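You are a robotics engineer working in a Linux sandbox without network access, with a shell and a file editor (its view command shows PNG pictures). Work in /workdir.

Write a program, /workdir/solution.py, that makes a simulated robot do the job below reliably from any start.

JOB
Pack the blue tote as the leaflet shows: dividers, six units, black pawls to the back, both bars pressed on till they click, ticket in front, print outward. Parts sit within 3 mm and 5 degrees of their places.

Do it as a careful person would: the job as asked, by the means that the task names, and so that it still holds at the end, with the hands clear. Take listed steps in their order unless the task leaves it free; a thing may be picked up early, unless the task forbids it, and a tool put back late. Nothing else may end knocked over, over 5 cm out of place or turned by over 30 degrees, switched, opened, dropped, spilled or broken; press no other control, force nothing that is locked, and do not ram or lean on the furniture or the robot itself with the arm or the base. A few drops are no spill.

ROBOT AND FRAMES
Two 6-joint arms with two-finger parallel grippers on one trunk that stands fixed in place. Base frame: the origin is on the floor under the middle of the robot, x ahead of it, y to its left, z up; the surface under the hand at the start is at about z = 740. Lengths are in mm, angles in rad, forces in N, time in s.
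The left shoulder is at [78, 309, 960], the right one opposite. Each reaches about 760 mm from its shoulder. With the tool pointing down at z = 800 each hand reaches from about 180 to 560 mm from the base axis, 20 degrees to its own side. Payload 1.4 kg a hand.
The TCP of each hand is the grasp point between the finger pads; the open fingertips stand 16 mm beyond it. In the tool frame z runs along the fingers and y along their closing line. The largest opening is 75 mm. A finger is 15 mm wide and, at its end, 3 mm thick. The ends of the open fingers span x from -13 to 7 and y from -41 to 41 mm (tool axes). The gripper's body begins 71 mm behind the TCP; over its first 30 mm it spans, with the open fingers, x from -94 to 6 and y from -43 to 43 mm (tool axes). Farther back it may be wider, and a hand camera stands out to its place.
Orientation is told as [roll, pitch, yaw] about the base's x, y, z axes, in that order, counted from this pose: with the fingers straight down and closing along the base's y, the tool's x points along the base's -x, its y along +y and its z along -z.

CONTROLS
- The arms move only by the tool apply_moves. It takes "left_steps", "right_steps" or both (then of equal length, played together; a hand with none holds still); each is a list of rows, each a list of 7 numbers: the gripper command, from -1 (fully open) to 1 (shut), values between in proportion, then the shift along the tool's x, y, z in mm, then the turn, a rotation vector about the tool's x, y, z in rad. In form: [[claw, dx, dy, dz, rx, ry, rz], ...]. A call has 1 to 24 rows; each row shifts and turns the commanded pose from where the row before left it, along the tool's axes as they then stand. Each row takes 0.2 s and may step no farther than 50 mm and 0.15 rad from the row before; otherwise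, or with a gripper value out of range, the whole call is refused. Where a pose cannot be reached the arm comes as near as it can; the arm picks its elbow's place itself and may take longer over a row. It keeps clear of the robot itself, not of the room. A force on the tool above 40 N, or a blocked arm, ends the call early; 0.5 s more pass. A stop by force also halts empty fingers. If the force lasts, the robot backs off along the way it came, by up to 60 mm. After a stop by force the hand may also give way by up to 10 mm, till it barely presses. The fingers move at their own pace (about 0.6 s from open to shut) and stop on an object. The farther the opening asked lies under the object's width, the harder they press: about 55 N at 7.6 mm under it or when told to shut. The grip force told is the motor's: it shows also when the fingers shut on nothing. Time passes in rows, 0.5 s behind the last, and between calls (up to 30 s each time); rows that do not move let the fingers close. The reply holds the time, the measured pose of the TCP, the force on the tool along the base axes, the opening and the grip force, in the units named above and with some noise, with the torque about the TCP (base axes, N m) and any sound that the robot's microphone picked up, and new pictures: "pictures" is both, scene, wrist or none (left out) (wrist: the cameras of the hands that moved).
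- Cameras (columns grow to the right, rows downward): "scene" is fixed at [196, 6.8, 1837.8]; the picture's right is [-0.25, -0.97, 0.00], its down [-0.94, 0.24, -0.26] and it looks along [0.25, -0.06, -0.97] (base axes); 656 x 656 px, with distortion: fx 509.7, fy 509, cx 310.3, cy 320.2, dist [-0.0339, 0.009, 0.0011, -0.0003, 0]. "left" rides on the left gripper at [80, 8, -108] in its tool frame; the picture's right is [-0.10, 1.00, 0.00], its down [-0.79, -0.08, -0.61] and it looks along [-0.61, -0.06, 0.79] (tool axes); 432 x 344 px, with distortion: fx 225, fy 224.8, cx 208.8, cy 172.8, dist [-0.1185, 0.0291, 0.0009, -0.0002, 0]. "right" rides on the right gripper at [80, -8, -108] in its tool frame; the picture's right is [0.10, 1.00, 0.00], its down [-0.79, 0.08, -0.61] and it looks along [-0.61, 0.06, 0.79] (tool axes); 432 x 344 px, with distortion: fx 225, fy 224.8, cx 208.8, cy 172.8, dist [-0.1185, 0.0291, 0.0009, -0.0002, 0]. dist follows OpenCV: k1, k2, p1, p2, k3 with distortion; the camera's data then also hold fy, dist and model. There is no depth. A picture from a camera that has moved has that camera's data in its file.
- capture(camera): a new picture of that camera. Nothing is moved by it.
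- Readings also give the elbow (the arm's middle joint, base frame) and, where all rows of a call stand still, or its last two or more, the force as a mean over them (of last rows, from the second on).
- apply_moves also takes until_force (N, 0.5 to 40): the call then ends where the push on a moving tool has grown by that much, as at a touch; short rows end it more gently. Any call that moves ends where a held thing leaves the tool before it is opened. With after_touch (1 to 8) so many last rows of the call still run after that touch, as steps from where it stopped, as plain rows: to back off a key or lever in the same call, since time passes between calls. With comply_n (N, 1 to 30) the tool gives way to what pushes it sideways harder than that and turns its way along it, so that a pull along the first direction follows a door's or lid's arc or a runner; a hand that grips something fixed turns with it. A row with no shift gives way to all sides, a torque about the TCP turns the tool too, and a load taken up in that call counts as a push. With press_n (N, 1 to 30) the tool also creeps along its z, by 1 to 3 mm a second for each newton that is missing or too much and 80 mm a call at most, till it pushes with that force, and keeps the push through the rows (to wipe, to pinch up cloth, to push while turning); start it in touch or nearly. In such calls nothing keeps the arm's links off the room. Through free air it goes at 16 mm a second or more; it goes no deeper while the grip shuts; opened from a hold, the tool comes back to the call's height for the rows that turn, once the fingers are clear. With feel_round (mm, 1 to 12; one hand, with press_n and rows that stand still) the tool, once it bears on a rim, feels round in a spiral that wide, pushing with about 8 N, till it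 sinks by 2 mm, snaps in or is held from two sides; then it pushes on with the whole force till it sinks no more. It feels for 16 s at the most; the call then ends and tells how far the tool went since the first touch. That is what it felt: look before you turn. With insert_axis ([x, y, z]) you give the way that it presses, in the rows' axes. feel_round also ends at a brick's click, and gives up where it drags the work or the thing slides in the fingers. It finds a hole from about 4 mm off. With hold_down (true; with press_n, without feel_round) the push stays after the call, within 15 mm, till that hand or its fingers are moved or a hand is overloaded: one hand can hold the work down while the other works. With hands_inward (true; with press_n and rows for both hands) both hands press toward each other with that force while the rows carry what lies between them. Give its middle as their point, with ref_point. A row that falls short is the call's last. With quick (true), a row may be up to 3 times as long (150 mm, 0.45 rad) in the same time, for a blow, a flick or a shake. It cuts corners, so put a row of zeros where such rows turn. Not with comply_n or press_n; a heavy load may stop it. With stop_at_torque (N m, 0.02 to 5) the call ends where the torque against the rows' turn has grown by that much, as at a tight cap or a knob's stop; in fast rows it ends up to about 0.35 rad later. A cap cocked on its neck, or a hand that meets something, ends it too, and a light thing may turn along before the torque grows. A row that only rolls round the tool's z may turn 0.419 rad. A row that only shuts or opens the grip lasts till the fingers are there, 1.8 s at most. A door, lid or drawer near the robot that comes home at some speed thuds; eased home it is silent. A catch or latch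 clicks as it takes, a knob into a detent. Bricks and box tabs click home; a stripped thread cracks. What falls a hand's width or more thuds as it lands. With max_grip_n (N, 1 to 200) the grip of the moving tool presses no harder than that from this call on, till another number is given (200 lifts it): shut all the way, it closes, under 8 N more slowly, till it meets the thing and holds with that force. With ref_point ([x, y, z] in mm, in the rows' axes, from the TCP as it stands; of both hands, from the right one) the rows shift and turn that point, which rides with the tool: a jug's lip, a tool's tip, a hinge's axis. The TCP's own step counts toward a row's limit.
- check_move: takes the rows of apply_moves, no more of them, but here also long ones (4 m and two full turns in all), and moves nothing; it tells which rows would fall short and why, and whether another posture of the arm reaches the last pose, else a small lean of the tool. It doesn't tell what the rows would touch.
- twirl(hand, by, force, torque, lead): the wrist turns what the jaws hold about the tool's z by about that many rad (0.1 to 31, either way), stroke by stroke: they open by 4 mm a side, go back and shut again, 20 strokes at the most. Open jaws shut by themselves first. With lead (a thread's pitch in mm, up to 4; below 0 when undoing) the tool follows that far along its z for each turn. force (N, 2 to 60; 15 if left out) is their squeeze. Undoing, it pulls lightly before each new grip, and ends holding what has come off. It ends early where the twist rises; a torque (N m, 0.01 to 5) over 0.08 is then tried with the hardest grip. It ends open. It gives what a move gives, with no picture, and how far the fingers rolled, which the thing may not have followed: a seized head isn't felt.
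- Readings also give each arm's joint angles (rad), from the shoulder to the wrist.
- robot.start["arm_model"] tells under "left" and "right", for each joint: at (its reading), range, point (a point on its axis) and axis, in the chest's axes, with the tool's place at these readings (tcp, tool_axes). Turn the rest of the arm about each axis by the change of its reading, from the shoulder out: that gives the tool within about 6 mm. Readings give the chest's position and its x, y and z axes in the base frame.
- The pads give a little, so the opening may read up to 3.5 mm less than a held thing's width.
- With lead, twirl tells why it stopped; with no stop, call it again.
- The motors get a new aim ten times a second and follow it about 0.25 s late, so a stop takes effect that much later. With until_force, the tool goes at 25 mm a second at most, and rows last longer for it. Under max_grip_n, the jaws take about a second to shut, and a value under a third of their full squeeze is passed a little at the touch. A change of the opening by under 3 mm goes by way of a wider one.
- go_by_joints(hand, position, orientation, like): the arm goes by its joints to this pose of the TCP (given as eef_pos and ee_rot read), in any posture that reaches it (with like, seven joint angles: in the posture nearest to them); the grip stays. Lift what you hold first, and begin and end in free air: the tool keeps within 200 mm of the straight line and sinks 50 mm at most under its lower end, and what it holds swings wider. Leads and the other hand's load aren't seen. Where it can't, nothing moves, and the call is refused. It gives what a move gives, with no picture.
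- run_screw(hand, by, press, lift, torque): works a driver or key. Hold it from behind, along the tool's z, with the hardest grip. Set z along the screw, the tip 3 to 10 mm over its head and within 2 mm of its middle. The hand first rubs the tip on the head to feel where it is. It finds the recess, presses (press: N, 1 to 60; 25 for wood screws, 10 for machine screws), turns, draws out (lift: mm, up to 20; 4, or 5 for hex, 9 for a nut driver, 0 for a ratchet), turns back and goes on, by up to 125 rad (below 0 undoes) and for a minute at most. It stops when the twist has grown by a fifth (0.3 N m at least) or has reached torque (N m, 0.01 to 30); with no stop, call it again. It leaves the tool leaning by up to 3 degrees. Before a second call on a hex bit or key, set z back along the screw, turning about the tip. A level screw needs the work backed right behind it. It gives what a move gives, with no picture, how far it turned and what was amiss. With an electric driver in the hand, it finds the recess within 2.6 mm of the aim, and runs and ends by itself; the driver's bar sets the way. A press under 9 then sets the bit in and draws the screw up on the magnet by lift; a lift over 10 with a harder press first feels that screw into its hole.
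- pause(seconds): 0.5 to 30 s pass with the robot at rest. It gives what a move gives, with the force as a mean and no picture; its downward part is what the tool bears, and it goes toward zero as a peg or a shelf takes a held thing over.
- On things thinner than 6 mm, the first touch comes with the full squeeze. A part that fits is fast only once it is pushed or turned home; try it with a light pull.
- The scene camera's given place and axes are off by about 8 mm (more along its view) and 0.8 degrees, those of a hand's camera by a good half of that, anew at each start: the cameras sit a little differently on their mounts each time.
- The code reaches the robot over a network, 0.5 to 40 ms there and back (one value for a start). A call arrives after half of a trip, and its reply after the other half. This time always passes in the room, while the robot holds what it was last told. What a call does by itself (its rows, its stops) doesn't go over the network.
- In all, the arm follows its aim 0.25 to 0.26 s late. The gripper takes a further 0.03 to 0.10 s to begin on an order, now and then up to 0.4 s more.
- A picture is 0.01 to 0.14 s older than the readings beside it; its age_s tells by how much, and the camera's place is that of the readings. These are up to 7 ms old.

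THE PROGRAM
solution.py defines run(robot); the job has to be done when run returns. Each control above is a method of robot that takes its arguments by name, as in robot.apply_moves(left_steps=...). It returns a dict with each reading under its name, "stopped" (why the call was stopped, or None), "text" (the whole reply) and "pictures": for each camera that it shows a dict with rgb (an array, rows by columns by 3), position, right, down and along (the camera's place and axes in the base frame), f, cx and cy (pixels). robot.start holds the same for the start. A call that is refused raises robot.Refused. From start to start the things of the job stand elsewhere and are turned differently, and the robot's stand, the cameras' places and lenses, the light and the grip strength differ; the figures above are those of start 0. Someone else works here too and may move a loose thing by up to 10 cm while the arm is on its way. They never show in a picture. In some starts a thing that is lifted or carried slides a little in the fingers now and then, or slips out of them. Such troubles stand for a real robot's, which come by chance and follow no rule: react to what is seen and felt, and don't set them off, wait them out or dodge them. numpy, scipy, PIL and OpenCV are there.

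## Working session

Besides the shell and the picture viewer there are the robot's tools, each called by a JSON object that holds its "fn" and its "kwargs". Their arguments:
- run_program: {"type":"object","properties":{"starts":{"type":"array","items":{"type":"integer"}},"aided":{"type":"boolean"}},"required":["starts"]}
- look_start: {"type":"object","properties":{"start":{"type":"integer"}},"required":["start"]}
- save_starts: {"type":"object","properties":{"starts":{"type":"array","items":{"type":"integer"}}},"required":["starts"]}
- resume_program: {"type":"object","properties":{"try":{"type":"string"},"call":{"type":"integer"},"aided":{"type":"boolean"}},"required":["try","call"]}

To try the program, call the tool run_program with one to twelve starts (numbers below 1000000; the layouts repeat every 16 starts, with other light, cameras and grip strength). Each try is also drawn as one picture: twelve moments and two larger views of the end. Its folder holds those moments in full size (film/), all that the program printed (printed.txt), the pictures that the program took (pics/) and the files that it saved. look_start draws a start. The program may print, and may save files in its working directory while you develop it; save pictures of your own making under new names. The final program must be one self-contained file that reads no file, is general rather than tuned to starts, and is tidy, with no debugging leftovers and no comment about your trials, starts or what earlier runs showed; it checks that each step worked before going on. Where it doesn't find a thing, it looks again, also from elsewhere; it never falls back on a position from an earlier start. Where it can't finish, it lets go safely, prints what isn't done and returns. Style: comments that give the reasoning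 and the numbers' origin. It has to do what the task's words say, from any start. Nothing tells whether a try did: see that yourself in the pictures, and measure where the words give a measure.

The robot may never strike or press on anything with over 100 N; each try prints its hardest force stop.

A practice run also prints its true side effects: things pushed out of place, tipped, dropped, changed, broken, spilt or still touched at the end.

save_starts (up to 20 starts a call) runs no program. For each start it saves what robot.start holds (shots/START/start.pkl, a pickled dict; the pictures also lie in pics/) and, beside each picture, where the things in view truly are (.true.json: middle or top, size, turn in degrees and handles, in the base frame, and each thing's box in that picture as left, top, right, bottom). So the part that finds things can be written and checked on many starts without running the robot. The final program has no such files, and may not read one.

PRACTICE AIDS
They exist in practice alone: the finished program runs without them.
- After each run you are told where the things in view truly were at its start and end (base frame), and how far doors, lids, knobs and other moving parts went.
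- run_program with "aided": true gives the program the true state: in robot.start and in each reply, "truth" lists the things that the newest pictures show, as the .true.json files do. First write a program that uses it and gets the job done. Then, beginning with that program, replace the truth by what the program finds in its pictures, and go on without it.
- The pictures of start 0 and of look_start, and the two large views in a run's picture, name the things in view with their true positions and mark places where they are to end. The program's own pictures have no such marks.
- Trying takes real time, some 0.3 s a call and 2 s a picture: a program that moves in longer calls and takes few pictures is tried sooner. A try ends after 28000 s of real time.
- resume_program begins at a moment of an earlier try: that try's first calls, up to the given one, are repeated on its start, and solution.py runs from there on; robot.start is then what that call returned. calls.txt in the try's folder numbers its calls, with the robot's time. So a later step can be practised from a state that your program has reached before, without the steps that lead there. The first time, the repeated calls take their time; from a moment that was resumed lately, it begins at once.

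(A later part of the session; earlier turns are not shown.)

```bash
cd /workdir; cat src/c_vision.py
```

```text
# ----------------------------------------------------------------------------
# Seeing: fit the shapes' edges to a picture and update the belief
# ----------------------------------------------------------------------------


class Thing:
    """A rigid thing that stands in the room or rides with a carrier: a hand or the tote."""

    def __init__(self, belief, name, shape):
        self.belief, self.name, self.shape = belief, name, shape
        self.block = belief.add(np.zeros(6))
        self.carrier, self.nominal = None, None

    def put(self, frame, sigmas, carrier=None):
        """Forget the pose and start from frame, given in the room. The sigmas (mm and rad)
        count along the carrier's axes."""
        self.carrier = carrier
        self.nominal = inv(carrier.locate()[0]) @ frame if carrier else frame
        self.belief.reset(self.block, np.array(sigmas, float))

    def unsettle(self, sigmas):
        """It may have shifted and turned by so much: in a hand, about the fingertips."""
        lever = self.nominal[:3, 3] - (0, 0, 8) if isinstance(self.carrier, Arm) else np.zeros(3)
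        spread = np.diag(np.array(sigmas, float))
        spread[:3, 3:] = np.cross(spread[3:, 3:], lever).T
        self.belief.cov[self.block, self.block] += spread @ spread.T

    def locate(self):
        parent, motion = self.carrier.locate() if self.carrier else (np.eye(4), None)
        return self.belief.frame(parent, motion, self.nominal, self.block)

    @property
    def frame(self):
        return self.locate()[0]


class View:
    """One picture with its lens, and a function that locates its camera."""

    def __init__(self, picture, locate):
        self.image = picture["rgb"].astype(np.float32)
        self.focal = np.array([picture["f"], picture.get("fy", picture["f"])])
        self.centre = np.array([picture["cx"], picture["cy"]])
        self.dist = np.array(picture.get("dist", np.zeros(5)), float)
        self.locate = locate

    def pixels(self, local):
        """Pixels of points given in the camera's frame (OpenCV's lens model)."""
        x, y = np.moveaxis(local[..., :2] / np.maximum(local[..., 2:], 1e-3), -1, 0)
        k1, k2, p1, p2, k3 = self.dist
        r = np.minimum(x * x + y * y, 4.0)
        gain = 1 + r * (k1 + r * (k2 + r * k3))
        bent = [x * gain + 2 * p1 * x * y + p2 * (r + 2 * x * x),
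                y * gain + 2 * p2 * x * y + p1 * (r + 2 * y * y)]
        return np.stack(bent, -1) * self.focal + self.centre

    def project(self, points):
        return self.pixels(place(inv(self.locate()[0]), points))

    def inside(self, pixels, border=3):
        size = np.array(self.image.shape[1::-1])
        return ((pixels > border) & (pixels < size - 1 - border)).all(-1)

    def sample(self, pixels):
        maps = pixels.astype(np.float32).reshape(len(pixels), -1, 2)
        colours = cv2.remap(self.image, maps, None, cv2.INTER_CUBIC,
                            borderMode=cv2.BORDER_REPLICATE)
        return colours.reshape(pixels.shape[:-1] + (3,))


def camera_pose(picture):
    axes = np.array([picture["right"], picture["down"], picture["along"]], float).T
    return pose(picture["position"], Rotation.from_matrix(axes).as_matrix())


def trace_all(bodies, origin, rays):
    """Shape.trace over (shape, frame) pairs, with the table's wood under them all."""
    depth = np.where(rays[:, 2] < 0, (TABLE_Z - 1 - origin[2]) / (rays[:, 2] - 1e-9), np.inf)
    material = np.where(rays[:, 2] < 0, MATERIAL["wood"], MATERIAL["other"])
    top, owner = np.zeros(len(rays), bool), np.full(len(rays), -1)
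    for k, (shape, frame) in enumerate(bodies):
        hit = shape.trace(place(inv(frame), origin), rays @ frame[:3, :3])
        nearer = hit[0] < depth
        depth[nearer], material[nearer], top[nearer] = (part[nearer] for part in hit)
        owner[nearer] = k
    return depth, material, top, owner


class Edges:
    """The visible edge samples of some things in one view, and the picture across each."""

    STEP = 0.5  # px between the values of a profile

    def __init__(self, view, things, hiding):
        self.view, self.things = view, things
        camera = view.locate()[0]
        origin = camera[:3, 3]
        frames = [thing.frame for thing in things]
        self.owner = np.concatenate([np.full(len(t.shape.points), k) for k, t in enumerate(things)])
        self.local = np.concatenate([t.shape.points for t in things])
        self.weights = np.concatenate([t.shape.weights for t in things])
        points = np.concatenate([place(f, t.shape.points) for f, t in zip(frames, things)])
        tangents = np.concatenate([t.shape.tangents @ f[:3, :3].T for f, t in zip(frames, things)])
        seen_from = place(inv(camera), points)
        across = np.cross(unit_vectors(points - origin), tangents)
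        # An edge that points nearly at the camera has no clear direction in the picture.
        keep = np.nonzero((seen_from[:, 2] > 25) & view.inside(view.pixels(seen_from))
                          & (np.linalg.norm(across, axis=1) > 0.25))[0]
        points, tangents = points[keep], tangents[keep]
        across = unit_vectors(across[keep]) * seen_from[keep, 2:] / view.focal[0]  # one pixel

        # What lies on the edge, and 1.5 and 3.5 px to each side of it?
        rays = np.concatenate([points + k * across for k in (-1.5, 0, 1.5, -3.5, 3.5)]) - origin
        bodies = [(t.shape, f) for t, f in zip(things, frames)] + hiding
        depth, material, top, body = (part.reshape(5, -1) for part in trace_all(bodies, origin, rays))
        ahead = (1 - depth) * np.linalg.norm(points - origin, axis=1)  # mm in front of the edge
        own = body == self.owner[keep]
        clear = (ahead[1] < 1.5) & ((ahead < 8) | own).all(0) & (own[0] | own[2])
        # A faint edge within one colour is drowned by a change of colour close by.
        clear &= (material[0] != material[2]) | (material[3:] == material[0]).all(0)
        swap = (own[2] & ~own[0]) | (own[2] & (ahead[2] > ahead[0]))
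        rows = np.arange(len(keep))
        inner, outer = np.where(swap, 2, 0), np.where(swap, 0, 2)
        self.choose_cues(material[inner, rows][clear], material[outer, rows][clear],
                         top[inner, rows][clear], top[outer, rows][clear])
        keep, points = keep[clear], points[clear]
        self.owner, self.local, self.weights = self.owner[keep], self.local[keep], self.weights[keep]
        self.pixels = view.project(points)
        self.along = unit_vectors(view.project(points + 0.1 * tangents[clear]) - self.pixels)
        outward = view.project(points + np.where(swap, -1, 1)[clear, None] * across[clear]) - self.pixels
        self.normal = unit_vectors(outward - self.along * (outward * self.along).sum(1, keepdims=True))

    def choose_cues(self, inner, outer, inner_top, outer_top):
        """Between unlike hues, use the colour mix that is blind to the shading of the inner
        side. Between like hues use brightness, with its sign where that is known."""
        a, b = unit_vectors(RGB[inner]), unit_vectors(RGB[outer])
        alike = (a * b).sum(1, keepdims=True)
        # Yellow is so bright that it is better told from the other side, in light or shade.
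        blind = np.where((inner == MATERIAL["yellow"])[:, None], b * alike - a, b - a * alike)
        self.by_hue = np.linalg.norm(blind, axis=1) > 0.15
        self.by_hue &= (inner != MATERIAL["black"]) & (outer != MATERIAL["black"])
        self.mix = np.where(self.by_hue[:, None], unit_vectors(blind), a)
        ratio = np.log(RGB[outer].sum(1) / RGB[inner].sum(1))
        lit_from_above = (inner == outer) * (1.0 * outer_top - inner_top)
        self.sign = np.where(self.by_hue, 1, np.where(abs(ratio) > 0.5, np.sign(ratio), lit_from_above))

    def predict(self):
        """Each sample's offset from where its profile was taken, and its slope by the unknowns."""
        camera, camera_motion = self.view.locate()
        back = inv(camera)
        offsets = np.zeros(len(self.owner))
        slopes = np.zeros((len(self.owner), camera_motion.shape[1]))
        for k, thing in enumerate(self.things):
            mine = self.owner == k
            frame, motion = thing.locate()
            points = place(frame, self.local[mine])
            probes = place(back, points + 0.05 * np.r_[np.zeros((1, 3)), np.eye(3)][:, None])
            across = ((self.view.pixels(probes) - self.pixels[mine]) * self.normal[mine]).sum(-1)
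            gradient = (across[1:] - across[0]).T / 0.05
            offsets[mine] = across[0]
            slopes[mine] = np.c_[gradient, np.cross(points, gradient)] @ (motion - camera_motion)
        return offsets, slopes

    def measure(self, reach):
        """Profiles across the edges: score (0 to 1) tells how much a place looks like the
        edge, slope is the plain gradient, whose peak gives its place."""
        self.offsets = np.arange(-np.ceil(reach) - 3, np.ceil(reach) + 3.1, self.STEP)
        middle = self.pixels[:, None] + self.offsets[:, None] * self.normal[:, None]
        colours = np.mean([self.view.sample(middle + k * self.along[:, None]) for k in (-1.2, 0, 1.2)], 0)
        channel = (colours * self.mix[:, None]).sum(-1)
        bright = np.linalg.norm(colours, axis=-1) + 30
        cue = np.where(self.by_hue[:, None], channel / bright / 0.04, np.log(bright) / 0.07)
        score, self.slope = (
            np.where(self.sign[:, None] == 0, abs(change), change * self.sign[:, None])
            for change in (gaussian_filter1d(values, 0.8 / self.STEP, order=1, mode="nearest") / self.STEP
                           for values in (cue, channel)))
        self.score = np.tanh(np.maximum(score, 0)) * self.view.inside(middle, 1)
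        peak = np.zeros(score.shape, bool)
        peak[:, 1:-1] = (self.slope[:, 1:-1] >= self.slope[:, :-2]) & (self.slope[:, 1:-1] > self.slope[:, 2:])
        self.score *= peak & (self.slope > 1.0)

    def match(self, expected, width):
        """The best edge near each expected offset, and its score."""
        nearness = np.exp(-0.5 * ((self.offsets - expected[:, None]) / width) ** 2)
        best = np.clip((self.score * nearness).argmax(1), 1, len(self.offsets) - 2)
        rows = np.arange(len(best))
        before, at, after = (self.slope[rows, best + k] for k in (-1, 0, 1))
        fraction = np.clip(0.5 * (before - after) / np.minimum(before - 2 * at + after, -1e-6), -1, 1)
        return self.offsets[best] + self.STEP * fraction, self.score[rows, best]

    def search(self, spread, centre, scale, rng):
        """The likeliest draw from the prior, sought within some scale of the draw centre,
        at which the profiles were taken. spread turns draws into offsets (px).

        Annealing: draws are rated on blurred scores, and the best are shaken and
        rated again on sharper ones.
        """
        size = np.sqrt(np.mean(spread**2, 0))
        steps = rng.normal(size=(900, len(size))) * np.minimum(1.2, scale / (size + 1e-9))
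        steps[0] = 0
        worth = np.where(self.by_hue, 1.0, 0.5) * np.sqrt(self.weights)
        worth *= 60 / worth.sum()  # a full match outweighs any draw that the prior allows
        blur = max(min(size.max(), scale) / 4, 1.0)
        while True:
            cells = blur / self.STEP
            scores = gaussian_filter1d(maximum_filter1d(self.score, 2 * int(cells) + 1), cells * 0.6)
            index = np.rint((steps @ spread.T - self.offsets[0]) / self.STEP).astype(int)
            rating = scores[np.arange(len(scores)), np.clip(index, 0, len(self.offsets) - 1)] @ worth
            best = steps[np.argsort(0.5 * ((centre + steps) ** 2).sum(1) - rating)[:45]]
            if blur < 0.6:
                return best[0]
            shake = np.minimum(blur / (size + 1e-9), 0.6) * rng.normal(size=(855, len(size)))
            steps = np.r_[best, np.repeat(best, 19, 0) + shake * rng.uniform(0.3, 1.2, (855, 1))]
            blur *= 0.75


EDGE_SIGMA = 0.6  # px: with it a whole edge errs by 0.35 px, as rounded rims do
SURE = 0.72  # right fits find 0.7 to 0.9 of the edges, half-right ones under 0.6


class Fit:
    """One try to fit things to a view. The belief's mean is prior + root @ draw."""

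    def __init__(self, belief, view, things, hiding, root, rng):
        prior = belief.mean.copy()
        self.draw, self.shares, self.rating = np.zeros(len(prior)), {}, 0.0
        for scale in (np.inf, 5.0, 0.0, 0.0):  # px; edges are chosen anew after each stage
            belief.mean = prior + root @ self.draw
            self.edges = edges = Edges(view, things, hiding())
            if len(edges.owner) < 8:
                self.shares = {}
                break
            spread = edges.predict()[1] @ root
            doubt = np.percentile(np.linalg.norm(spread, axis=1), 90)
            if scale == np.inf:
                self.doubt = doubt
            if scale and doubt > 0.8:
                edges.measure(min(3.5 * min(doubt, scale) + 2, 110))
                axes = np.linalg.svd(spread, full_matrices=False)[2][:6 * len(things)]
                self.draw += axes.T @ edges.search(spread @ axes.T, axes @ self.draw, scale, rng)
            else:
                edges.measure(4)
            for width in (3.0, 2.0, 2.0, 1.4, 1.4) if scale else (1.4, 1.2, 1.0):
                belief.mean = prior + root @ self.draw
                self.refine(root, width)
            if doubt <= 0.8 and scale < np.inf:
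                break
        belief.mean = prior

    def refine(self, root, width):
        """A robust Gauss-Newton step toward the edges found within width (px)."""
        edges = self.edges
        expected, slopes = edges.predict()
        found, score = edges.match(expected, width)
        spread, self.miss = slopes @ root, found - expected
        weights = edges.weights * score / EDGE_SIGMA**2 / (1 + (self.miss / (0.6 * width)) ** 2) ** 2
        self.normal = np.eye(len(self.draw)) + spread.T @ (spread * weights[:, None])
        self.draw = np.linalg.solve(self.normal, spread.T @ (weights * (self.miss + spread @ self.draw)))
        self.good = (abs(self.miss) < 1.0) & (score > 0.3)
        self.shares = {}
        for k, thing in enumerate(edges.things):
            mine = edges.owner == k
            if mine.sum() >= 8:
                self.shares[thing] = np.average(self.good[mine], weights=edges.weights[mine])
        self.rating = np.average(self.good, weights=edges.weights) - self.draw @ self.draw / 300


def observe(belief, view, things, hiding, accept=0.5):
    """Update the belief from one picture, and give the share of edges found of each thing
    that is in view. Nothing changes unless all of those reach the share accept.

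    hiding() lists the (shape, frame) pairs of all else that may cover an edge.
    """
    rng = np.random.default_rng(0)
    values, vectors = np.linalg.eigh(belief.cov)
    root = vectors * np.sqrt(np.maximum(values, 0))
    fits = [Fit(belief, view, things, hiding, root, rng)]
    while len(fits) < 4 and fits[-1].shares and fits[-1].rating < SURE and fits[0].doubt > 2:
        fits.append(Fit(belief, view, things, hiding, root, rng))
    view.fit = best = max(fits, key=lambda fit: fit.rating)
    if best.shares and min(best.shares.values()) >= accept:
        belief.mean = belief.mean + root @ best.draw
        belief.cov = root @ np.linalg.solve(best.normal, root.T)
    return best.shares


def sweep(view, shape, height, centre, radius, yaws, bodies):
    """Coarse search for an upright shape whose frame lies at this height: its likeness (up
    to 1) and frame at the best few places within radius of centre, the best first.

    The picture is flattened onto the plane of the shape's middle and correlated with
    a rendering of the shape at centre, among the other bodies.
    """
    origin, cell = view.locate()[0][:3, 3], 2.0
    middle = np.r_[centre[:2], height + (shape.low[2] + shape.high[2]) / 2]
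    size = np.linalg.norm(np.maximum(-shape.low, shape.high)[:2]) + 12
    half, extra = int(size / cell), int(radius / cell)
    steps = cell * np.arange(-half - extra, half + extra + 1)
    points = middle + np.stack(np.meshgrid(steps, steps, [0.0], indexing="ij"), -1)[:, :, 0]
    pixels = view.project(points)
    ground = np.sqrt(np.maximum(view.sample(pixels), 0))  # the root tames highlights
    rays = points[extra:-extra, extra:-extra].reshape(-1, 3) - origin
    likeness = []
    for yaw in yaws:
        _, material, top, owner = trace_all([(shape, flat(*centre[:2], height, yaw))] + bodies, origin, rays)
        colours = np.sqrt(RGB[material] * np.where(top | (owner < 0), 1.0, 0.6)[:, None])
        template = cv2.GaussianBlur(colours.reshape(2 * half + 1, -1, 3).astype(np.float32), (0, 0), 0.8)
        mask = cv2.dilate((owner == 0).reshape(2 * half + 1, -1).astype(np.uint8), np.ones((11, 11)))
        likeness.append(cv2.matchTemplate(ground, template, cv2.TM_CCOEFF_NORMED, mask=mask))
    likeness = np.nan_to_num(np.array(likeness), posinf=0) * view.inside(pixels[half:-half, half:-half])
    best = likeness.max(0)
    apart = int(min(shape.high[:2] - shape.low[:2]) / cell) | 1
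    peaks = np.argwhere((best == cv2.dilate(best, np.ones((apart, apart)))) & (best > 0))
    peaks = sorted(peaks, key=lambda peak: -best[tuple(peak)])[:12]
    return [(best[i, j], flat(*(centre[:2] + cell * (np.array([i, j]) - extra)), height,
                              yaws[likeness[:, i, j].argmax()])) for i, j in peaks]
```

```bash
cd /workdir; cat src/d_arm.py
```

```text
# ----------------------------------------------------------------------------
# The arms: where they truly are, and how to bring them to a pose
# ----------------------------------------------------------------------------

# Friction: a joint moves once its command is this far (rad) from the band's middle.
FRICTION = np.array([6.5, 26.5, 17.5, 22.5, 19.5, 14.0]) * 1e-3
BAND_MIDDLE = np.array([-0.5, -4.5, -1.5, -1.5, -0.5, 0.0]) * 1e-3
# How links depart from their motors, fitted to hand-camera poses: bend per N m of
# weight, and backlash (the link trails the motor's last motion).
BEND = np.array([0.0, 0.8, 2.5, 1.3, 10.0, 0.0]) * 1e-3
BACKLASH = np.array([2.9, 1.3, 0.0, 1.2, 2.5, 2.5]) * 1e-3
OFFSET_SIGMA = np.array([10, 10, 10, 60, 35, 45]) * 1e-3  # the task: mostly 2 to 6 degrees
SLOP_SIGMA = np.array([1.0, 0.8, 0.8, 1.5, 1.5, 3.0]) * 1e-3  # what the fit leaves
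STAND_PITCH = -0.013
OPEN = 75.0


def tool_reading(reply, name):
    return pose(reply[name + "_eef_pos"],
                Rotation.from_euler("xyz", reply[name + "_ee_rot"]).as_matrix() @ DOWN)


class HandPart:
    """A finger (sign 1 or -1: its side along the tool's y) or the palm (sign 0)."""

    def __init__(self, arm, sign):
        self.arm, self.sign, self.name = arm, sign, f"{arm.name} hand {sign}"
        self.shape = finger_shape(sign, sign == arm.side) if sign else palm_shape(arm.side)

    def locate(self):
        tool, motion = self.arm.locate()
        return tool @ pose((0, self.sign * self.arm.opening / 2, 0)), motion

    @property
    def frame(self):
        return self.locate()[0]


class Arm:
    def __init__(self, rig, name):
        self.rig, self.belief, self.name, self.side = rig, rig.belief, name, SIDE[name]
        start = rig.robot.start
        self.offsets = self.belief.add(OFFSET_SIGMA)
        self.stand_error = self.belief.add([2.5, 3.5, 2.5, 0.002, 0.004, 0.002])
        # The task has the fingertips off by only some millimetres, so the shoulder's
        # place makes up for most of what the wrist's offset does on its 230 mm lever.
        self.belief.tie(self.stand_error, self.offsets.start + 3, [230, 0, -45, 0, 0, 0])
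        self.bend = self.belief.add(0.3 * BEND + 3e-4)
        self.backlash = self.belief.add(np.array([1, 0.5, 0.3, 1, 1, 3]) * 1e-3)
        self.slop = self.belief.add(SLOP_SIGMA)
        self.mount_error = self.belief.add([4, 3, 5, 0.008, 0.008, 0.008])
        self.command = tool_reading(start, name)
        self.mount = inv(self.command) @ camera_pose(start["pictures"][name])
        self.joints = inverse(self.side, self.command)
        self.play = np.zeros(6)  # -1 to 1: the side of its backlash that each motor is on
        self.opening, self.asked_opening = start[name + "_gripper_width"], OPEN
        self.force, self.held = np.zeros(3), None
        self.parts = [HandPart(self, sign) for sign in (1, -1, 0)]

    def advance(self, joints):
        step = joints - self.joints
        self.play = np.clip(self.play + step / 0.003, -1, 1)
        # The unexplained error is new after a joint has gone some 0.15 rad.
        self.belief.fade(self.slop, np.exp(-abs(step) / 0.15), SLOP_SIGMA)
        self.joints = joints

    def read(self, reply):
        reading = tool_reading(reply, self.name)
        self.advance(inverse(self.side, reading))
        self.opening = reply[self.name + "_gripper_width"]
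        self.force = np.array(reply[self.name + "_ft_force"])

    def true_joints(self, joints, play):
        mean = self.belief.mean
        weight = gravity_torques(*forward(self.side, joints))
        return (joints + mean[self.offsets] + mean[self.slop] + (BEND + mean[self.bend]) * weight
                - (BACKLASH + mean[self.backlash]) * play), weight

    def stand(self):
        nominal = pose(shoulder(self.side), rot((0, STAND_PITCH, 0)))
        stand, motion = self.belief.frame(np.eye(4), None, nominal, self.stand_error)
        return stand @ pose(-shoulder(self.side)), motion

    def locate(self, joints=None, play=None):
        """The tool's true pose, and its motion by the unknowns."""
        joints = self.joints if joints is None else joints
        play = self.play if play is None else play
        angles, weight = self.true_joints(joints, play)
        tool, points, directions = forward(self.side, angles)
        base, motion = self.stand()
        directions = directions @ base[:3, :3].T
        twists = np.c_[np.cross(place(base, points), directions), directions].T
        motion[:, self.offsets] = motion[:, self.slop] = twists
        motion[:, self.bend] = twists * weight
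        motion[:, self.backlash] = -twists * play
        return base @ tool, motion

    @property
    def tool(self):
        return self.locate()[0]

    def locate_camera(self):
        return self.belief.frame(*self.locate(), self.mount, self.mount_error)

    def view(self, picture):
        """A picture tells the camera's read pose more finely than a reply tells the tool's."""
        self.advance(inverse(self.side, camera_pose(picture) @ inv(self.mount)))
        return View(picture, self.locate_camera)

    def joints_for(self, tool, play=0.0):
        """The readings at which the tool truly has this pose."""
        angles = inverse(self.side, inv(self.stand()[0]) @ tool)
        joints = angles - self.belief.mean[self.offsets]
        return joints + angles - self.true_joints(joints, play)[0]

    def margin(self, tools):
        return joint_margin(inverse(self.side, inv(self.stand()[0]) @ tools) - self.belief.mean[self.offsets])

    def outline(self, opening):
        """Points on the hand, in the tool's frame."""
        return np.concatenate([part.shape.outline + (0, part.sign * opening / 2, 0) for part in self.parts])

    def balls(self, joints):
        """Centres and radii of balls that cover the arm: its links first, then the hand."""
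        tool, points, _ = forward(self.side, joints + self.belief.mean[self.offsets])
        tool, points = self.stand()[0] @ tool, place(self.stand()[0], points)
        links = [np.linspace(points[k], points[k + 1], n) for k, n in ((1, 6), (2, 6), (3, 2))]
        hand = place(tool, [(-44, 0, -125), (-65, 0, -80), (-10, 0, -85), (-20, 0, -35), (0, 0, 0),
                            (45, 0, -122), (86, 0, -118)])
        return np.concatenate(links + [hand]), np.r_[[45] * 6, [42] * 6, 40, 40, 45, 65, 65, 60, 42, 25, 30]

    def rows_to(self, joints):
        """Rows that take the command to these joint angles, each within a row's limits."""
        goal = forward(self.side, joints)[0]
        turn = rotvec(self.command[:3, :3].T @ goal[:3, :3])
        shift = goal[:3, 3] - self.command[:3, 3]
        count = int(max(np.linalg.norm(shift) / 49, np.linalg.norm(turn) / 0.148)) + 1
        rows = [[self.claw, *((self.command[:3, :3] @ rot(turn * k / count)).T @ shift / count).tolist(),
                 *(turn / count).tolist()] for k in range(count)]
        self.command = goal
        return rows

    def send(self, commands, **options):
        """Play joint commands. Gives the reason if the robot stopped early."""
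        rows = [row for joints in commands for row in self.rows_to(joints)]
        for first in range(0, len(rows), 24):
            reply = self.rig.call("apply_moves", **{self.name + "_steps": rows[first:first + 24]}, **options)
            if reply["stopped"] or "commanded pose is now" in reply["text"]:
                self.command = tool_reading(reply, self.name)
                return reply["stopped"] or "stopped"
            if "out of reach" in reply["text"]:
                self.rehome()
                return "out of reach"
        return None

    def rehome(self):
        """After rows that fell short the command is unknown; this sets it anew."""
        self.command = forward(self.side, self.joints)[0]
        angles = Rotation.from_matrix(self.command[:3, :3] @ DOWN).as_euler("xyz")
        with contextlib.suppress(self.rig.robot.Refused):
            self.rig.call("go_by_joints", hand=self.name, position=self.command[:3, 3].tolist(),
                          orientation=angles.tolist())

    def led(self, path):
        """Commands that lead each moving joint by its friction. At the end they return to
        the middle of the friction band, so that the arm does not creep."""
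        commands = []
        for joints in path:
            step = joints - self.joints
            moving = abs(step) > 0.0012
            commands.append(joints + BAND_MIDDLE + FRICTION * np.sign(step) * moving)
            self.advance(np.where(moving, joints, self.joints))
        return commands + commands[-1:] + [path[-1] + BAND_MIDDLE]

    def follow(self, path, **options):
        return self.send(self.led(path), **options)

    def line_path(self, goal, step=20.0, start=None):
        """Straight in the room, to a true pose."""
        start = self.tool if start is None else start
        turn, shift = rotvec(start[:3, :3].T @ goal[:3, :3]), goal[:3, 3] - start[:3, 3]
        count = int(max(np.linalg.norm(shift), 300 * np.linalg.norm(turn)) / step) + 2
        shares = np.sin(0.5 * np.pi * np.arange(1, count + 1) / count)
        poses = [pose(start[:3, 3] + s * shift, start[:3, :3] @ rot(s * turn)) for s in shares]
        path, play, last = [], self.play, self.joints_for(start, self.play)
        for tool in poses:
            play = np.clip(play + (self.joints_for(tool, play) - last) / 0.003, -1, 1)
            last = self.joints_for(tool, play)
            path.append(last)
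        return path

    def tool_for(self, frame):
        """The tool's pose that brings what it holds to frame."""
        return frame @ inv(self.held.frame) @ self.tool

    def move(self, goal, step=20.0):
        return self.follow(self.line_path(goal, step))

    def set_opening(self, opening):
        self.asked_opening = opening
        self.rig.call("apply_moves", **{self.name + "_steps": [[self.claw, 0, 0, 0, 0, 0, 0]]})

    @property
    def claw(self):
        return float(np.clip(1 - 2 * self.asked_opening / OPEN, -1, 1))


def joint_path(corners, step):
    """Straight legs in joint space, each with a gentle start and end."""
    legs = []
    for start, goal in zip(corners, corners[1:]):
        count = int(abs(goal - start).max() / step * 1.4) + 2
        shares = 0.5 - 0.5 * np.cos(np.pi * np.arange(1, count + 1) / count)
        legs.append(start + shares[:, None] * (goal - start))
    return np.concatenate(legs)


class Rig:
    """The robot with its cameras, and the belief about it and about the things."""

    def __init__(self, robot):
        self.robot, self.belief = robot, Belief()
        self.arms = {name: Arm(self, name) for name in SIDE}
        self.heard = ""

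    def call(self, control, **arguments):
        reply = getattr(self.robot, control)(**arguments)
        for arm in self.arms.values():
            arm.read(reply)
        self.heard += reply["text"]
        return reply
```

```bash
cd /workdir; cat src/e_bench.py src/e_parts.py src/f_find.py src/g_hands.py
```

```text
# ----------------------------------------------------------------------------
# The bench: what stands where, looking at it, and moving clear of it
# ----------------------------------------------------------------------------

TUCKED = np.array([0.0, 0.0, 1.75, 1.25, np.pi / 2, 0.0])  # hand high, near the shoulder
PARK_SWING = -0.9  # rad outward: the arm then hides nothing from the scene camera


class Trouble(Exception):
    """A step did not work."""


class Bench(Rig):
    def __init__(self, robot):
        super().__init__(robot)
        self.left, self.right = self.arms["left"], self.arms["right"]
        self.scene_error = self.belief.add([5, 5, 10, 0.011, 0.011, 0.011])
        self.things = []

    def add(self, kind, *arguments):
        self.things.append(kind(self.belief, *arguments))
        return self.things[-1]

    def located(self, but=()):
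        return [thing for thing in self.things if thing.nominal is not None and thing not in but]

    def other(self, arm):
        return self.right if arm is self.left else self.left

    def picture(self, arm=None):
        """A new view from this arm's camera, or from the scene camera."""
        name = arm.name if arm else "scene"
        picture = self.robot.capture(camera=name)["pictures"][name]
        if arm:
            return arm.view(picture)
        return View(picture, lambda: self.belief.frame(np.eye(4), None, camera_pose(picture), self.scene_error))

    def bodies(self, but=()):
        parts = [part for arm in self.arms.values() for part in arm.parts if part not in but]
        return [(thing.shape, thing.frame) for thing in self.located(but) + parts]

    def see(self, view, needed, helpers=(), accept=0.55):
        """Fit things to a view; true if all that are needed were found. The helpers pin
        the camera down, and are left out where they do not fit."""
        things = [*needed, *helpers]
        while things:
            shares = observe(self.belief, view, things, lambda: self.bodies(things), accept)
            poor = [thing for thing, share in shares.items() if share < accept]
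            if not poor:
                return bool(shares) and all(thing in shares for thing in needed)
            if all(thing in needed for thing in poor):
                break
            things = [thing for thing in things if thing in needed or thing not in poor]
        return False

    def gap(self, points, but=(), far=40.0):
        """The least distance of these points from the table and the things, up to far."""
        least = min(far, points[:, 2].min() - TABLE_Z)
        for thing in self.located(but):
            if not isinstance(thing.carrier, Arm):
                local = place(inv(thing.frame), points)
                local = local[((local > thing.shape.low - least) & (local < thing.shape.high + least)).all(1)]
                if len(local):
                    least = min(least, thing.shape.distance(local).min())
        return least

    def arm_gap(self, arm, joints, other_joints=None):
        """The distance between the two arms."""
        other = self.other(arm)
        mine, radii = arm.balls(joints)
        theirs, other_radii = other.balls(other.joints if other_joints is None else other_joints)
        return (np.linalg.norm(mine[:, None] - theirs, axis=-1) - radii[:, None] - other_radii).min()

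    def clearance(self, arm, joints):
        """The least distance of the arm, and of what it holds, from everything else."""
        tool = arm.locate(joints)[0]
        points = place(tool, arm.outline(max(arm.opening, arm.asked_opening)))
        if arm.held:
            load = place(tool @ inv(arm.tool) @ arm.held.frame, arm.held.shape.outline)
            centres, radii = self.other(arm).balls(self.other(arm).joints)
            if (np.linalg.norm(load[::10, None] - centres, axis=-1) < radii + 10).any():
                return 0.0
            points = np.r_[points, load]
        links = arm.balls(joints)[0][6:14]
        return min(self.gap(points), self.gap(links, far=80.0) - 40, self.arm_gap(arm, joints))

    def route(self, arm, goal):
        """Corners in joint space of a clear way to goal: straight, or with the ends drawn in."""
        start = arm.joints
        needed = min(18.0, self.clearance(arm, start) - 2, self.clearance(arm, goal) - 2)
        draws = sorted(itertools.product((0, 0.15, 0.35, 0.65, 1), repeat=2), key=sum)
        for shares in draws:
            tucked = [np.r_[end[0], end[1:4] + share * (TUCKED - end)[1:4], end[4:]]
                      for end, share in zip((start, goal), shares) if share]
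            corners = [start, *tucked, goal]
            if all(self.clearance(arm, joints) >= needed for joints in joint_path(corners, 0.07)):
                return corners
        return None

    def go(self, arm, goal):
        """Travel to these joint angles; the other arm makes room if it must."""
        corners = self.route(arm, goal) if self.arm_gap(arm, goal) > 15 else None
        if not corners and self.park(self.other(arm)):
            corners = self.route(arm, goal)
        if not corners:
            raise Trouble(f"the {arm.name} arm has no clear way")
        stop = arm.follow(joint_path(corners, 0.1))
        if stop:
            raise Trouble(f"the {arm.name} arm was stopped on its way: {stop}")

    def travel(self, arm, tool):
        self.go(arm, arm.joints_for(tool))

    def park(self, arm):
        """True if the arm had to move."""
        goal = np.r_[PARK_SWING, TUCKED[1:]]
        corners = abs(arm.joints - goal).max() > 0.1 and self.route(arm, goal)
        if corners:
            arm.follow(joint_path(corners, 0.1))
        return bool(corners)

    def vantage(self, arm, target, yaw, distance, lean=0.0):
        """A clear tool pose, near this yaw and lean, that shows target just short of the
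        fingertips (24 degrees off the tool's z; the tips are at 31)."""
        aim = arm.mount[:3, 3] + distance * np.array([-np.sin(24 * DEG), 0, np.cos(24 * DEG)])
        changes = itertools.product(np.arange(-90, 91, 15) * DEG, np.arange(-20, 61, 10) * DEG)
        for turn, more in sorted(changes, key=lambda change: np.hypot(change[0], 1.5 * change[1])):
            axes = hand_axes(yaw + turn, lean + more)
            tool = pose(target - axes @ aim, axes)
            if arm.margin(tool) > 0.02 and self.gap(place(tool, arm.outline(OPEN))) > 22:
                return tool
        return None

    def view_from(self, arm, target, yaw, distance, lean=0.0):
        tool = self.vantage(arm, target, yaw, distance, lean)
        if tool is None:
            return None
        self.travel(arm, tool)
        return self.picture(arm)


# ----------------------------------------------------------------------------
# The parts, and the ways to grip them
# ----------------------------------------------------------------------------

LEANS = np.arange(-30, 61, 5) * DEG
TIP = np.array([0.0, 0.0, 16.5])  # the middle of the fingertips' ends, 13 mm wide


def grip_at(x, y, lowest, yaw, lean):
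    """A tool pose with the fingertips' ends at x, y, their lower corner at this height."""
    axes = hand_axes(yaw, lean)
    return pose((x, y, lowest + 6.5 * abs(np.sin(lean))) - axes @ TIP, axes)


class Part(Thing):
    """grips are tool poses in the part's frame, each with its cost. width is what the
    fingers close on, opening what they come down with."""

    def set_grips(self, rated, width, opening):
        self.costs, self.grips = (np.array(column) for column in zip(*rated))
        self.width, self.opening = width, opening

    def take(self, arm):
        """From now on it rides in this hand, squared up and centred by the fingers."""
        held = inv(arm.tool) @ self.frame
        held = pose(TIP, rot(self.squaring(held[:3, :3]))) @ pose(-TIP) @ held
        held[1, 3] = 0.0
        self.put(arm.tool @ held, [0.7, 0.25, 0.7, 0.006, 0.008, 0.006], arm)
        arm.held = self


class Strip(Part):
    """A divider, bar or ticket: pinched across, with the fingers depth mm below its top."""

    def __init__(self, belief, name, shape, depth):
        super().__init__(belief, name, shape)
        end, half, top = shape.high
        rated = [((x / 55) ** 2 + (lean / 0.6) ** 2, grip_at(x, 0, top - depth, yaw, lean))
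                 for x in np.arange(-110, 111, 10.0) for yaw in (0, np.pi) for lean in LEANS
                 if abs(x - depth * np.tan(lean) * np.cos(yaw) / 2) < end - 18]
        self.set_grips(rated, 2 * half, 2 * half + 12)

    def squaring(self, axes):
        return np.cross(axes[:, 1], (0, np.sign(axes[1, 1]), 0))


class Unit(Part):
    """Gripped by its tube from any side; low on it, unless the pawl's cup is in the way."""

    def __init__(self, belief):
        super().__init__(belief, "unit", unit_shape())
        rated = []
        for lowest, yaw, lean in itertools.product((33.0, 39.5), np.arange(0, 360, 10) * DEG, LEANS):
            beyond = 9 * np.sin(lean) - 2  # so that the tube's axis crosses the pads
            rated.append(((lowest - 33) / 13 + (lean / 0.6) ** 2,
                          grip_at(beyond * np.cos(yaw), beyond * np.sin(yaw), lowest, yaw, lean)))
        self.set_grips(rated, 2 * TUBE_RADIUS, 2 * TUBE_RADIUS + 16)

    def squaring(self, axes):
        return np.cross(axes[:, 2], axes[:, 2] * (1, 0, 1))


# ----------------------------------------------------------------------------
# Finding the things
# ----------------------------------------------------------------------------

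BENCH_MIDDLE = np.array([500.0, 0.0])  # of what both arms reach


def standing(shift, turn):
    """Sigmas of a thing that stands on something level."""
    return np.array([shift, shift, 0.3, 0.002, 0.002, turn])


class Survey(Bench):
    def __init__(self, robot):
        super().__init__(robot)
        self.tote, self.rack = self.add(Thing, "tote", tote_shape()), self.add(Thing, "rack", rack_shape())
        self.leaflet = self.add(Thing, "leaflet", leaflet_shape())
        self.long = self.add(Strip, "long divider", divider_shape(LONG), 22.0)
        self.shorts = [self.add(Strip, "short divider", divider_shape(SHORT), 22.0) for _ in range(2)]
        self.units = [self.add(Unit) for _ in range(6)]
        self.bars = [self.add(Strip, "bar", bar_shape(), 9.0) for _ in range(2)]
        self.ticket = self.add(Strip, "ticket", ticket_shape(), 20.0)

    def survey(self):
        for name, arm in self.arms.items():
            self.see(arm.view(self.robot.start["pictures"][name]), arm.parts)
        for arm in sorted(self.arms.values(), key=lambda arm: -arm.side * arm.tool[1, 3]):
            self.park(arm)
        scene = self.picture()
        self.find_tote(scene)
        self.expect_rack()
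        self.calibrate(self.left)
        self.park(self.left)
        self.calibrate(self.right)
        self.find_rack_parts()
        self.see(scene, [self.tote], [self.rack, *self.bars])
        self.find_units(scene)

    def find_tote(self, scene):
        for likeness, frame in sweep(scene, self.tote.shape, TABLE_Z, BENCH_MIDDLE, 280,
                                     np.arange(-24, 25, 6) * DEG, [])[:2]:
            self.tote.put(frame, standing(25, 0.05))
            if likeness > 0.25 and self.see(scene, [self.tote]):
                return
        raise Trouble("the tote was not found")

    def expect_rack(self):
        """Rack and leaflet belong to the packing station, as the tote's place does."""
        station = flat(*self.tote.frame[:2, 3], TABLE_Z)
        self.leaflet.put(station, np.zeros(6))
        self.rack.put(shifted(station, (*RACK_FROM_TOTE, 0)), standing(15, 0.02))
        on_rack = [(self.long, 0, LONG_ROW, RACK_TOP, 0), (self.ticket, *TICKET_CLIP, RACK_TOP, np.pi / 2)]
        on_rack += [(bar, 0, row, RACK_TOP + 2, 0) for bar, row in zip(self.bars, BAR_ROWS)]
        for thing, *at in on_rack:
            thing.put(self.rack.frame @ flat(*at), standing(3, 0.015), self.rack)

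    def calibrate(self, arm):
        """Views of the tote in unlike postures tell how the arm departs from its readings."""
        good = 0
        for yaw, lean, distance in ((0, 10, 290), (-55, 15, 260), (45, 15, 260), (0, 35, 260),
                                    (-30, 0, 300), (20, 25, 300), (-80, 20, 260)):
            target = place(self.tote.frame, (-20, 30 * arm.side, 40))
            view = self.view_from(arm, target, yaw * arm.side * DEG, distance, lean * DEG)
            if view and self.see(view, [self.tote], accept=0.65):
                self.see(view, arm.parts)
                good += 1
            if good == 4:
                return
        if good < 2:
            raise Trouble(f"the {arm.name} hand's camera does not find the tote")

    def find_rack_parts(self):
        arm, known = self.right, [self.long, self.ticket, *self.bars]
        for x, y, yaw, lean, distance in ((-30, 40, 0, 0, 250), (10, 40, 80, 10, 250), (20, 50, 0, 0, 200)):
            view = self.view_from(arm, place(self.rack.frame, (x, y, 50)), yaw * DEG, distance, lean * DEG)
            if view and self.see(view, [self.rack], [self.tote, *known]):
                if yaw == 0 and self.shorts[1].nominal is None:
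                    self.find_shorts(view)
                self.see(view, [], [short for short in self.shorts if short.nominal is not None])

    def find_shorts(self, view):
        """They stand somewhere between the long divider and the tote, not always in their clips."""
        for short in self.shorts:
            if short.nominal is None:
                places = [self.rack.frame @ flat(SHORT_X - 10, y, RACK_TOP) for y in np.arange(16, 100, 7)]
                self.choose(view, short, places, [10, 4, 0.3, 0.004, 0.002, 0.035], self.rack)

    def choose(self, view, thing, frames, sigmas, carrier=None):
        """Of several guesses, keep the one that ends best on the picture's edges."""
        ratings = []
        for frame in frames:
            thing.put(frame, sigmas, carrier)
            if self.gap(place(frame, [(0, 0, 45)]), [thing]) > 6:
                observe(self.belief, view, [thing], lambda: self.bodies([thing]), accept=2)
                ratings.append((view.fit.rating, frame))
        for _, frame in sorted(ratings, key=lambda rated: -rated[0])[:1]:
            thing.put(frame, sigmas, carrier)
            if self.see(view, [thing]):
                return True
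        thing.nominal = None
        return False

    def find_units(self, scene):
        """Give each unit that is not located one of the likely places in this view."""
        lost = [unit for unit in self.units if unit.nominal is None]
        shape, centre = self.units[0].shape, place(self.tote.frame, (50, 290, 0))
        for likeness, frame in sweep(scene, shape, TABLE_Z, centre, 280, np.arange(8) * 45 * DEG, []):
            if lost and likeness > 0.5 and self.gap(place(frame, [(0, 0, 45)])) > 30:
                for likeness, frame in sweep(scene, shape, TABLE_Z, frame[:3, 3], 14, np.arange(24) * 15 * DEG, [])[:1]:
                    lost[0].put(frame, standing(4, 0.12))
                    if likeness > 0.62:
                        self.see(scene, lost[:1])
                        lost.pop(0).unsettle(standing(2, 0.03))
                    else:
                        lost[0].nominal = None


# ----------------------------------------------------------------------------
# Picking parts up and setting them down
# ----------------------------------------------------------------------------

RISE = 78.0  # mm: lifts a part from the tote's floor, or from the rack, clear of everything


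def raised(frame, height):
    return shifted(frame, height * UP)


class Hands(Survey):
    def rate(self, arm, part, frames):
        """Each grip's cost if it has to serve at all these frames; infinite out of reach."""
        margin = np.min([arm.margin(raised(frame, height) @ part.grips)
                         for frame in frames for height in (0, RISE)], axis=0)
        return np.where(margin > 0.03, part.costs + 0.12 / (abs(margin) + 0.05), np.inf)

    def fits(self, arm, part, frame, grip):
        """Whether the hand can come down to this grip. The fingers are better known than
        the camera, so they may pass closer."""
        points = place(grip, arm.outline(part.opening))
        fingers = np.arange(len(points)) < len(points) - len(arm.parts[2].shape.outline)
        own = part.shape.distance(points)
        return own[fingers].min() > 2.5 and own[~fingers].min() > 7 and all(
            self.gap(place(raised(frame, height), points[mine]), [part], needed + 1) > needed
            for height in (0, 15, 30, 55) for mine, needed in ((fingers, 2.5), (~fingers, 8)))

    def best_grip(self, arm, part, frames):
        costs = self.rate(arm, part, frames)
        for k in np.argsort(costs)[:np.isfinite(costs).sum()]:
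            if all(self.fits(arm, part, frame, part.grips[k]) for frame in frames):
                return costs[k], part.grips[k]
        return np.inf, None

    def neighbours(self, part):
        """What else pins a camera down near this part."""
        return [thing for thing in (self.tote, self.rack) if thing is not part]

    def confirm(self, arm, part):
        """Look whether a part that stands free is still where it was."""
        part.unsettle(standing(1.0, 0.01))
        return self.see(self.picture(arm), [part], self.neighbours(part))

    def pick(self, arm, part, grip):
        arm.set_opening(OPEN)
        self.travel(arm, raised(part.frame @ grip, RISE - 15))
        if not self.confirm(arm, part):
            raise Trouble(f"the {part.name} is not where it was")
        arm.set_opening(part.opening)
        arm.move(raised(part.frame @ grip, 30))
        if not self.confirm(arm, part):
            raise Trouble(f"the {part.name} is not where it was")
        arm.move(part.frame @ grip, 8)
        arm.set_opening(0)
        part.take(arm)
        arm.move(raised(arm.tool, RISE), 12)

    def watch(self, arm, tool, target, yaw):
        """Have the other hand's camera look at target from the side, clear of this tool pose."""
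        watcher, joints = self.other(arm), arm.joints_for(tool)
        for distance in (300, 340, 380, 420):
            vantage = self.vantage(watcher, target, yaw, distance, 30 * DEG)
            if vantage is not None and self.arm_gap(watcher, watcher.joints_for(vantage), joints) > 45:
                self.travel(watcher, vantage)
                return watcher
        return None

    def look_at_load(self, arm, watcher):
        seen = [self.see(self.picture(camera), [arm.held], [self.tote]) for camera in (watcher, arm) if camera]
        return any(seen)

    def insert(self, arm, part, goal, entry, watch_yaw=None):
        """goal is in the tote's frame; entry is how far above it the part first touches."""
        target = lambda height: arm.tool_for(raised(self.tote.frame @ goal, height))
        watcher = None
        if watch_yaw is not None:
            watcher = self.watch(arm, target(entry), place(self.tote.frame @ goal, (0, 0, entry)), watch_yaw)
        self.travel(arm, target(max(entry + 18, 40)))
        part.unsettle([1.5, 0.1, 1.5, 0.002, 0.02, 0.002])
        self.look_at_load(arm, watcher)
        arm.move(target(entry + 3), 8)
        self.look_at_load(arm, watcher)
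        arm.move(target(entry - 14), 4)
        if entry > 20:
            arm.move(target(-2), 8)
        self.look_at_load(arm, watcher)

    def release(self, arm, carrier):
        part, arm.held = arm.held, None
        frame = part.frame
        arm.set_opening(part.opening)
        part.put(frame, [1, 1, 1, 0.01, 0.01, 0.01], carrier)
        arm.move(raised(arm.tool, 60), 15)
        arm.set_opening(OPEN)
        self.see(self.picture(arm), [part], [self.tote])
```

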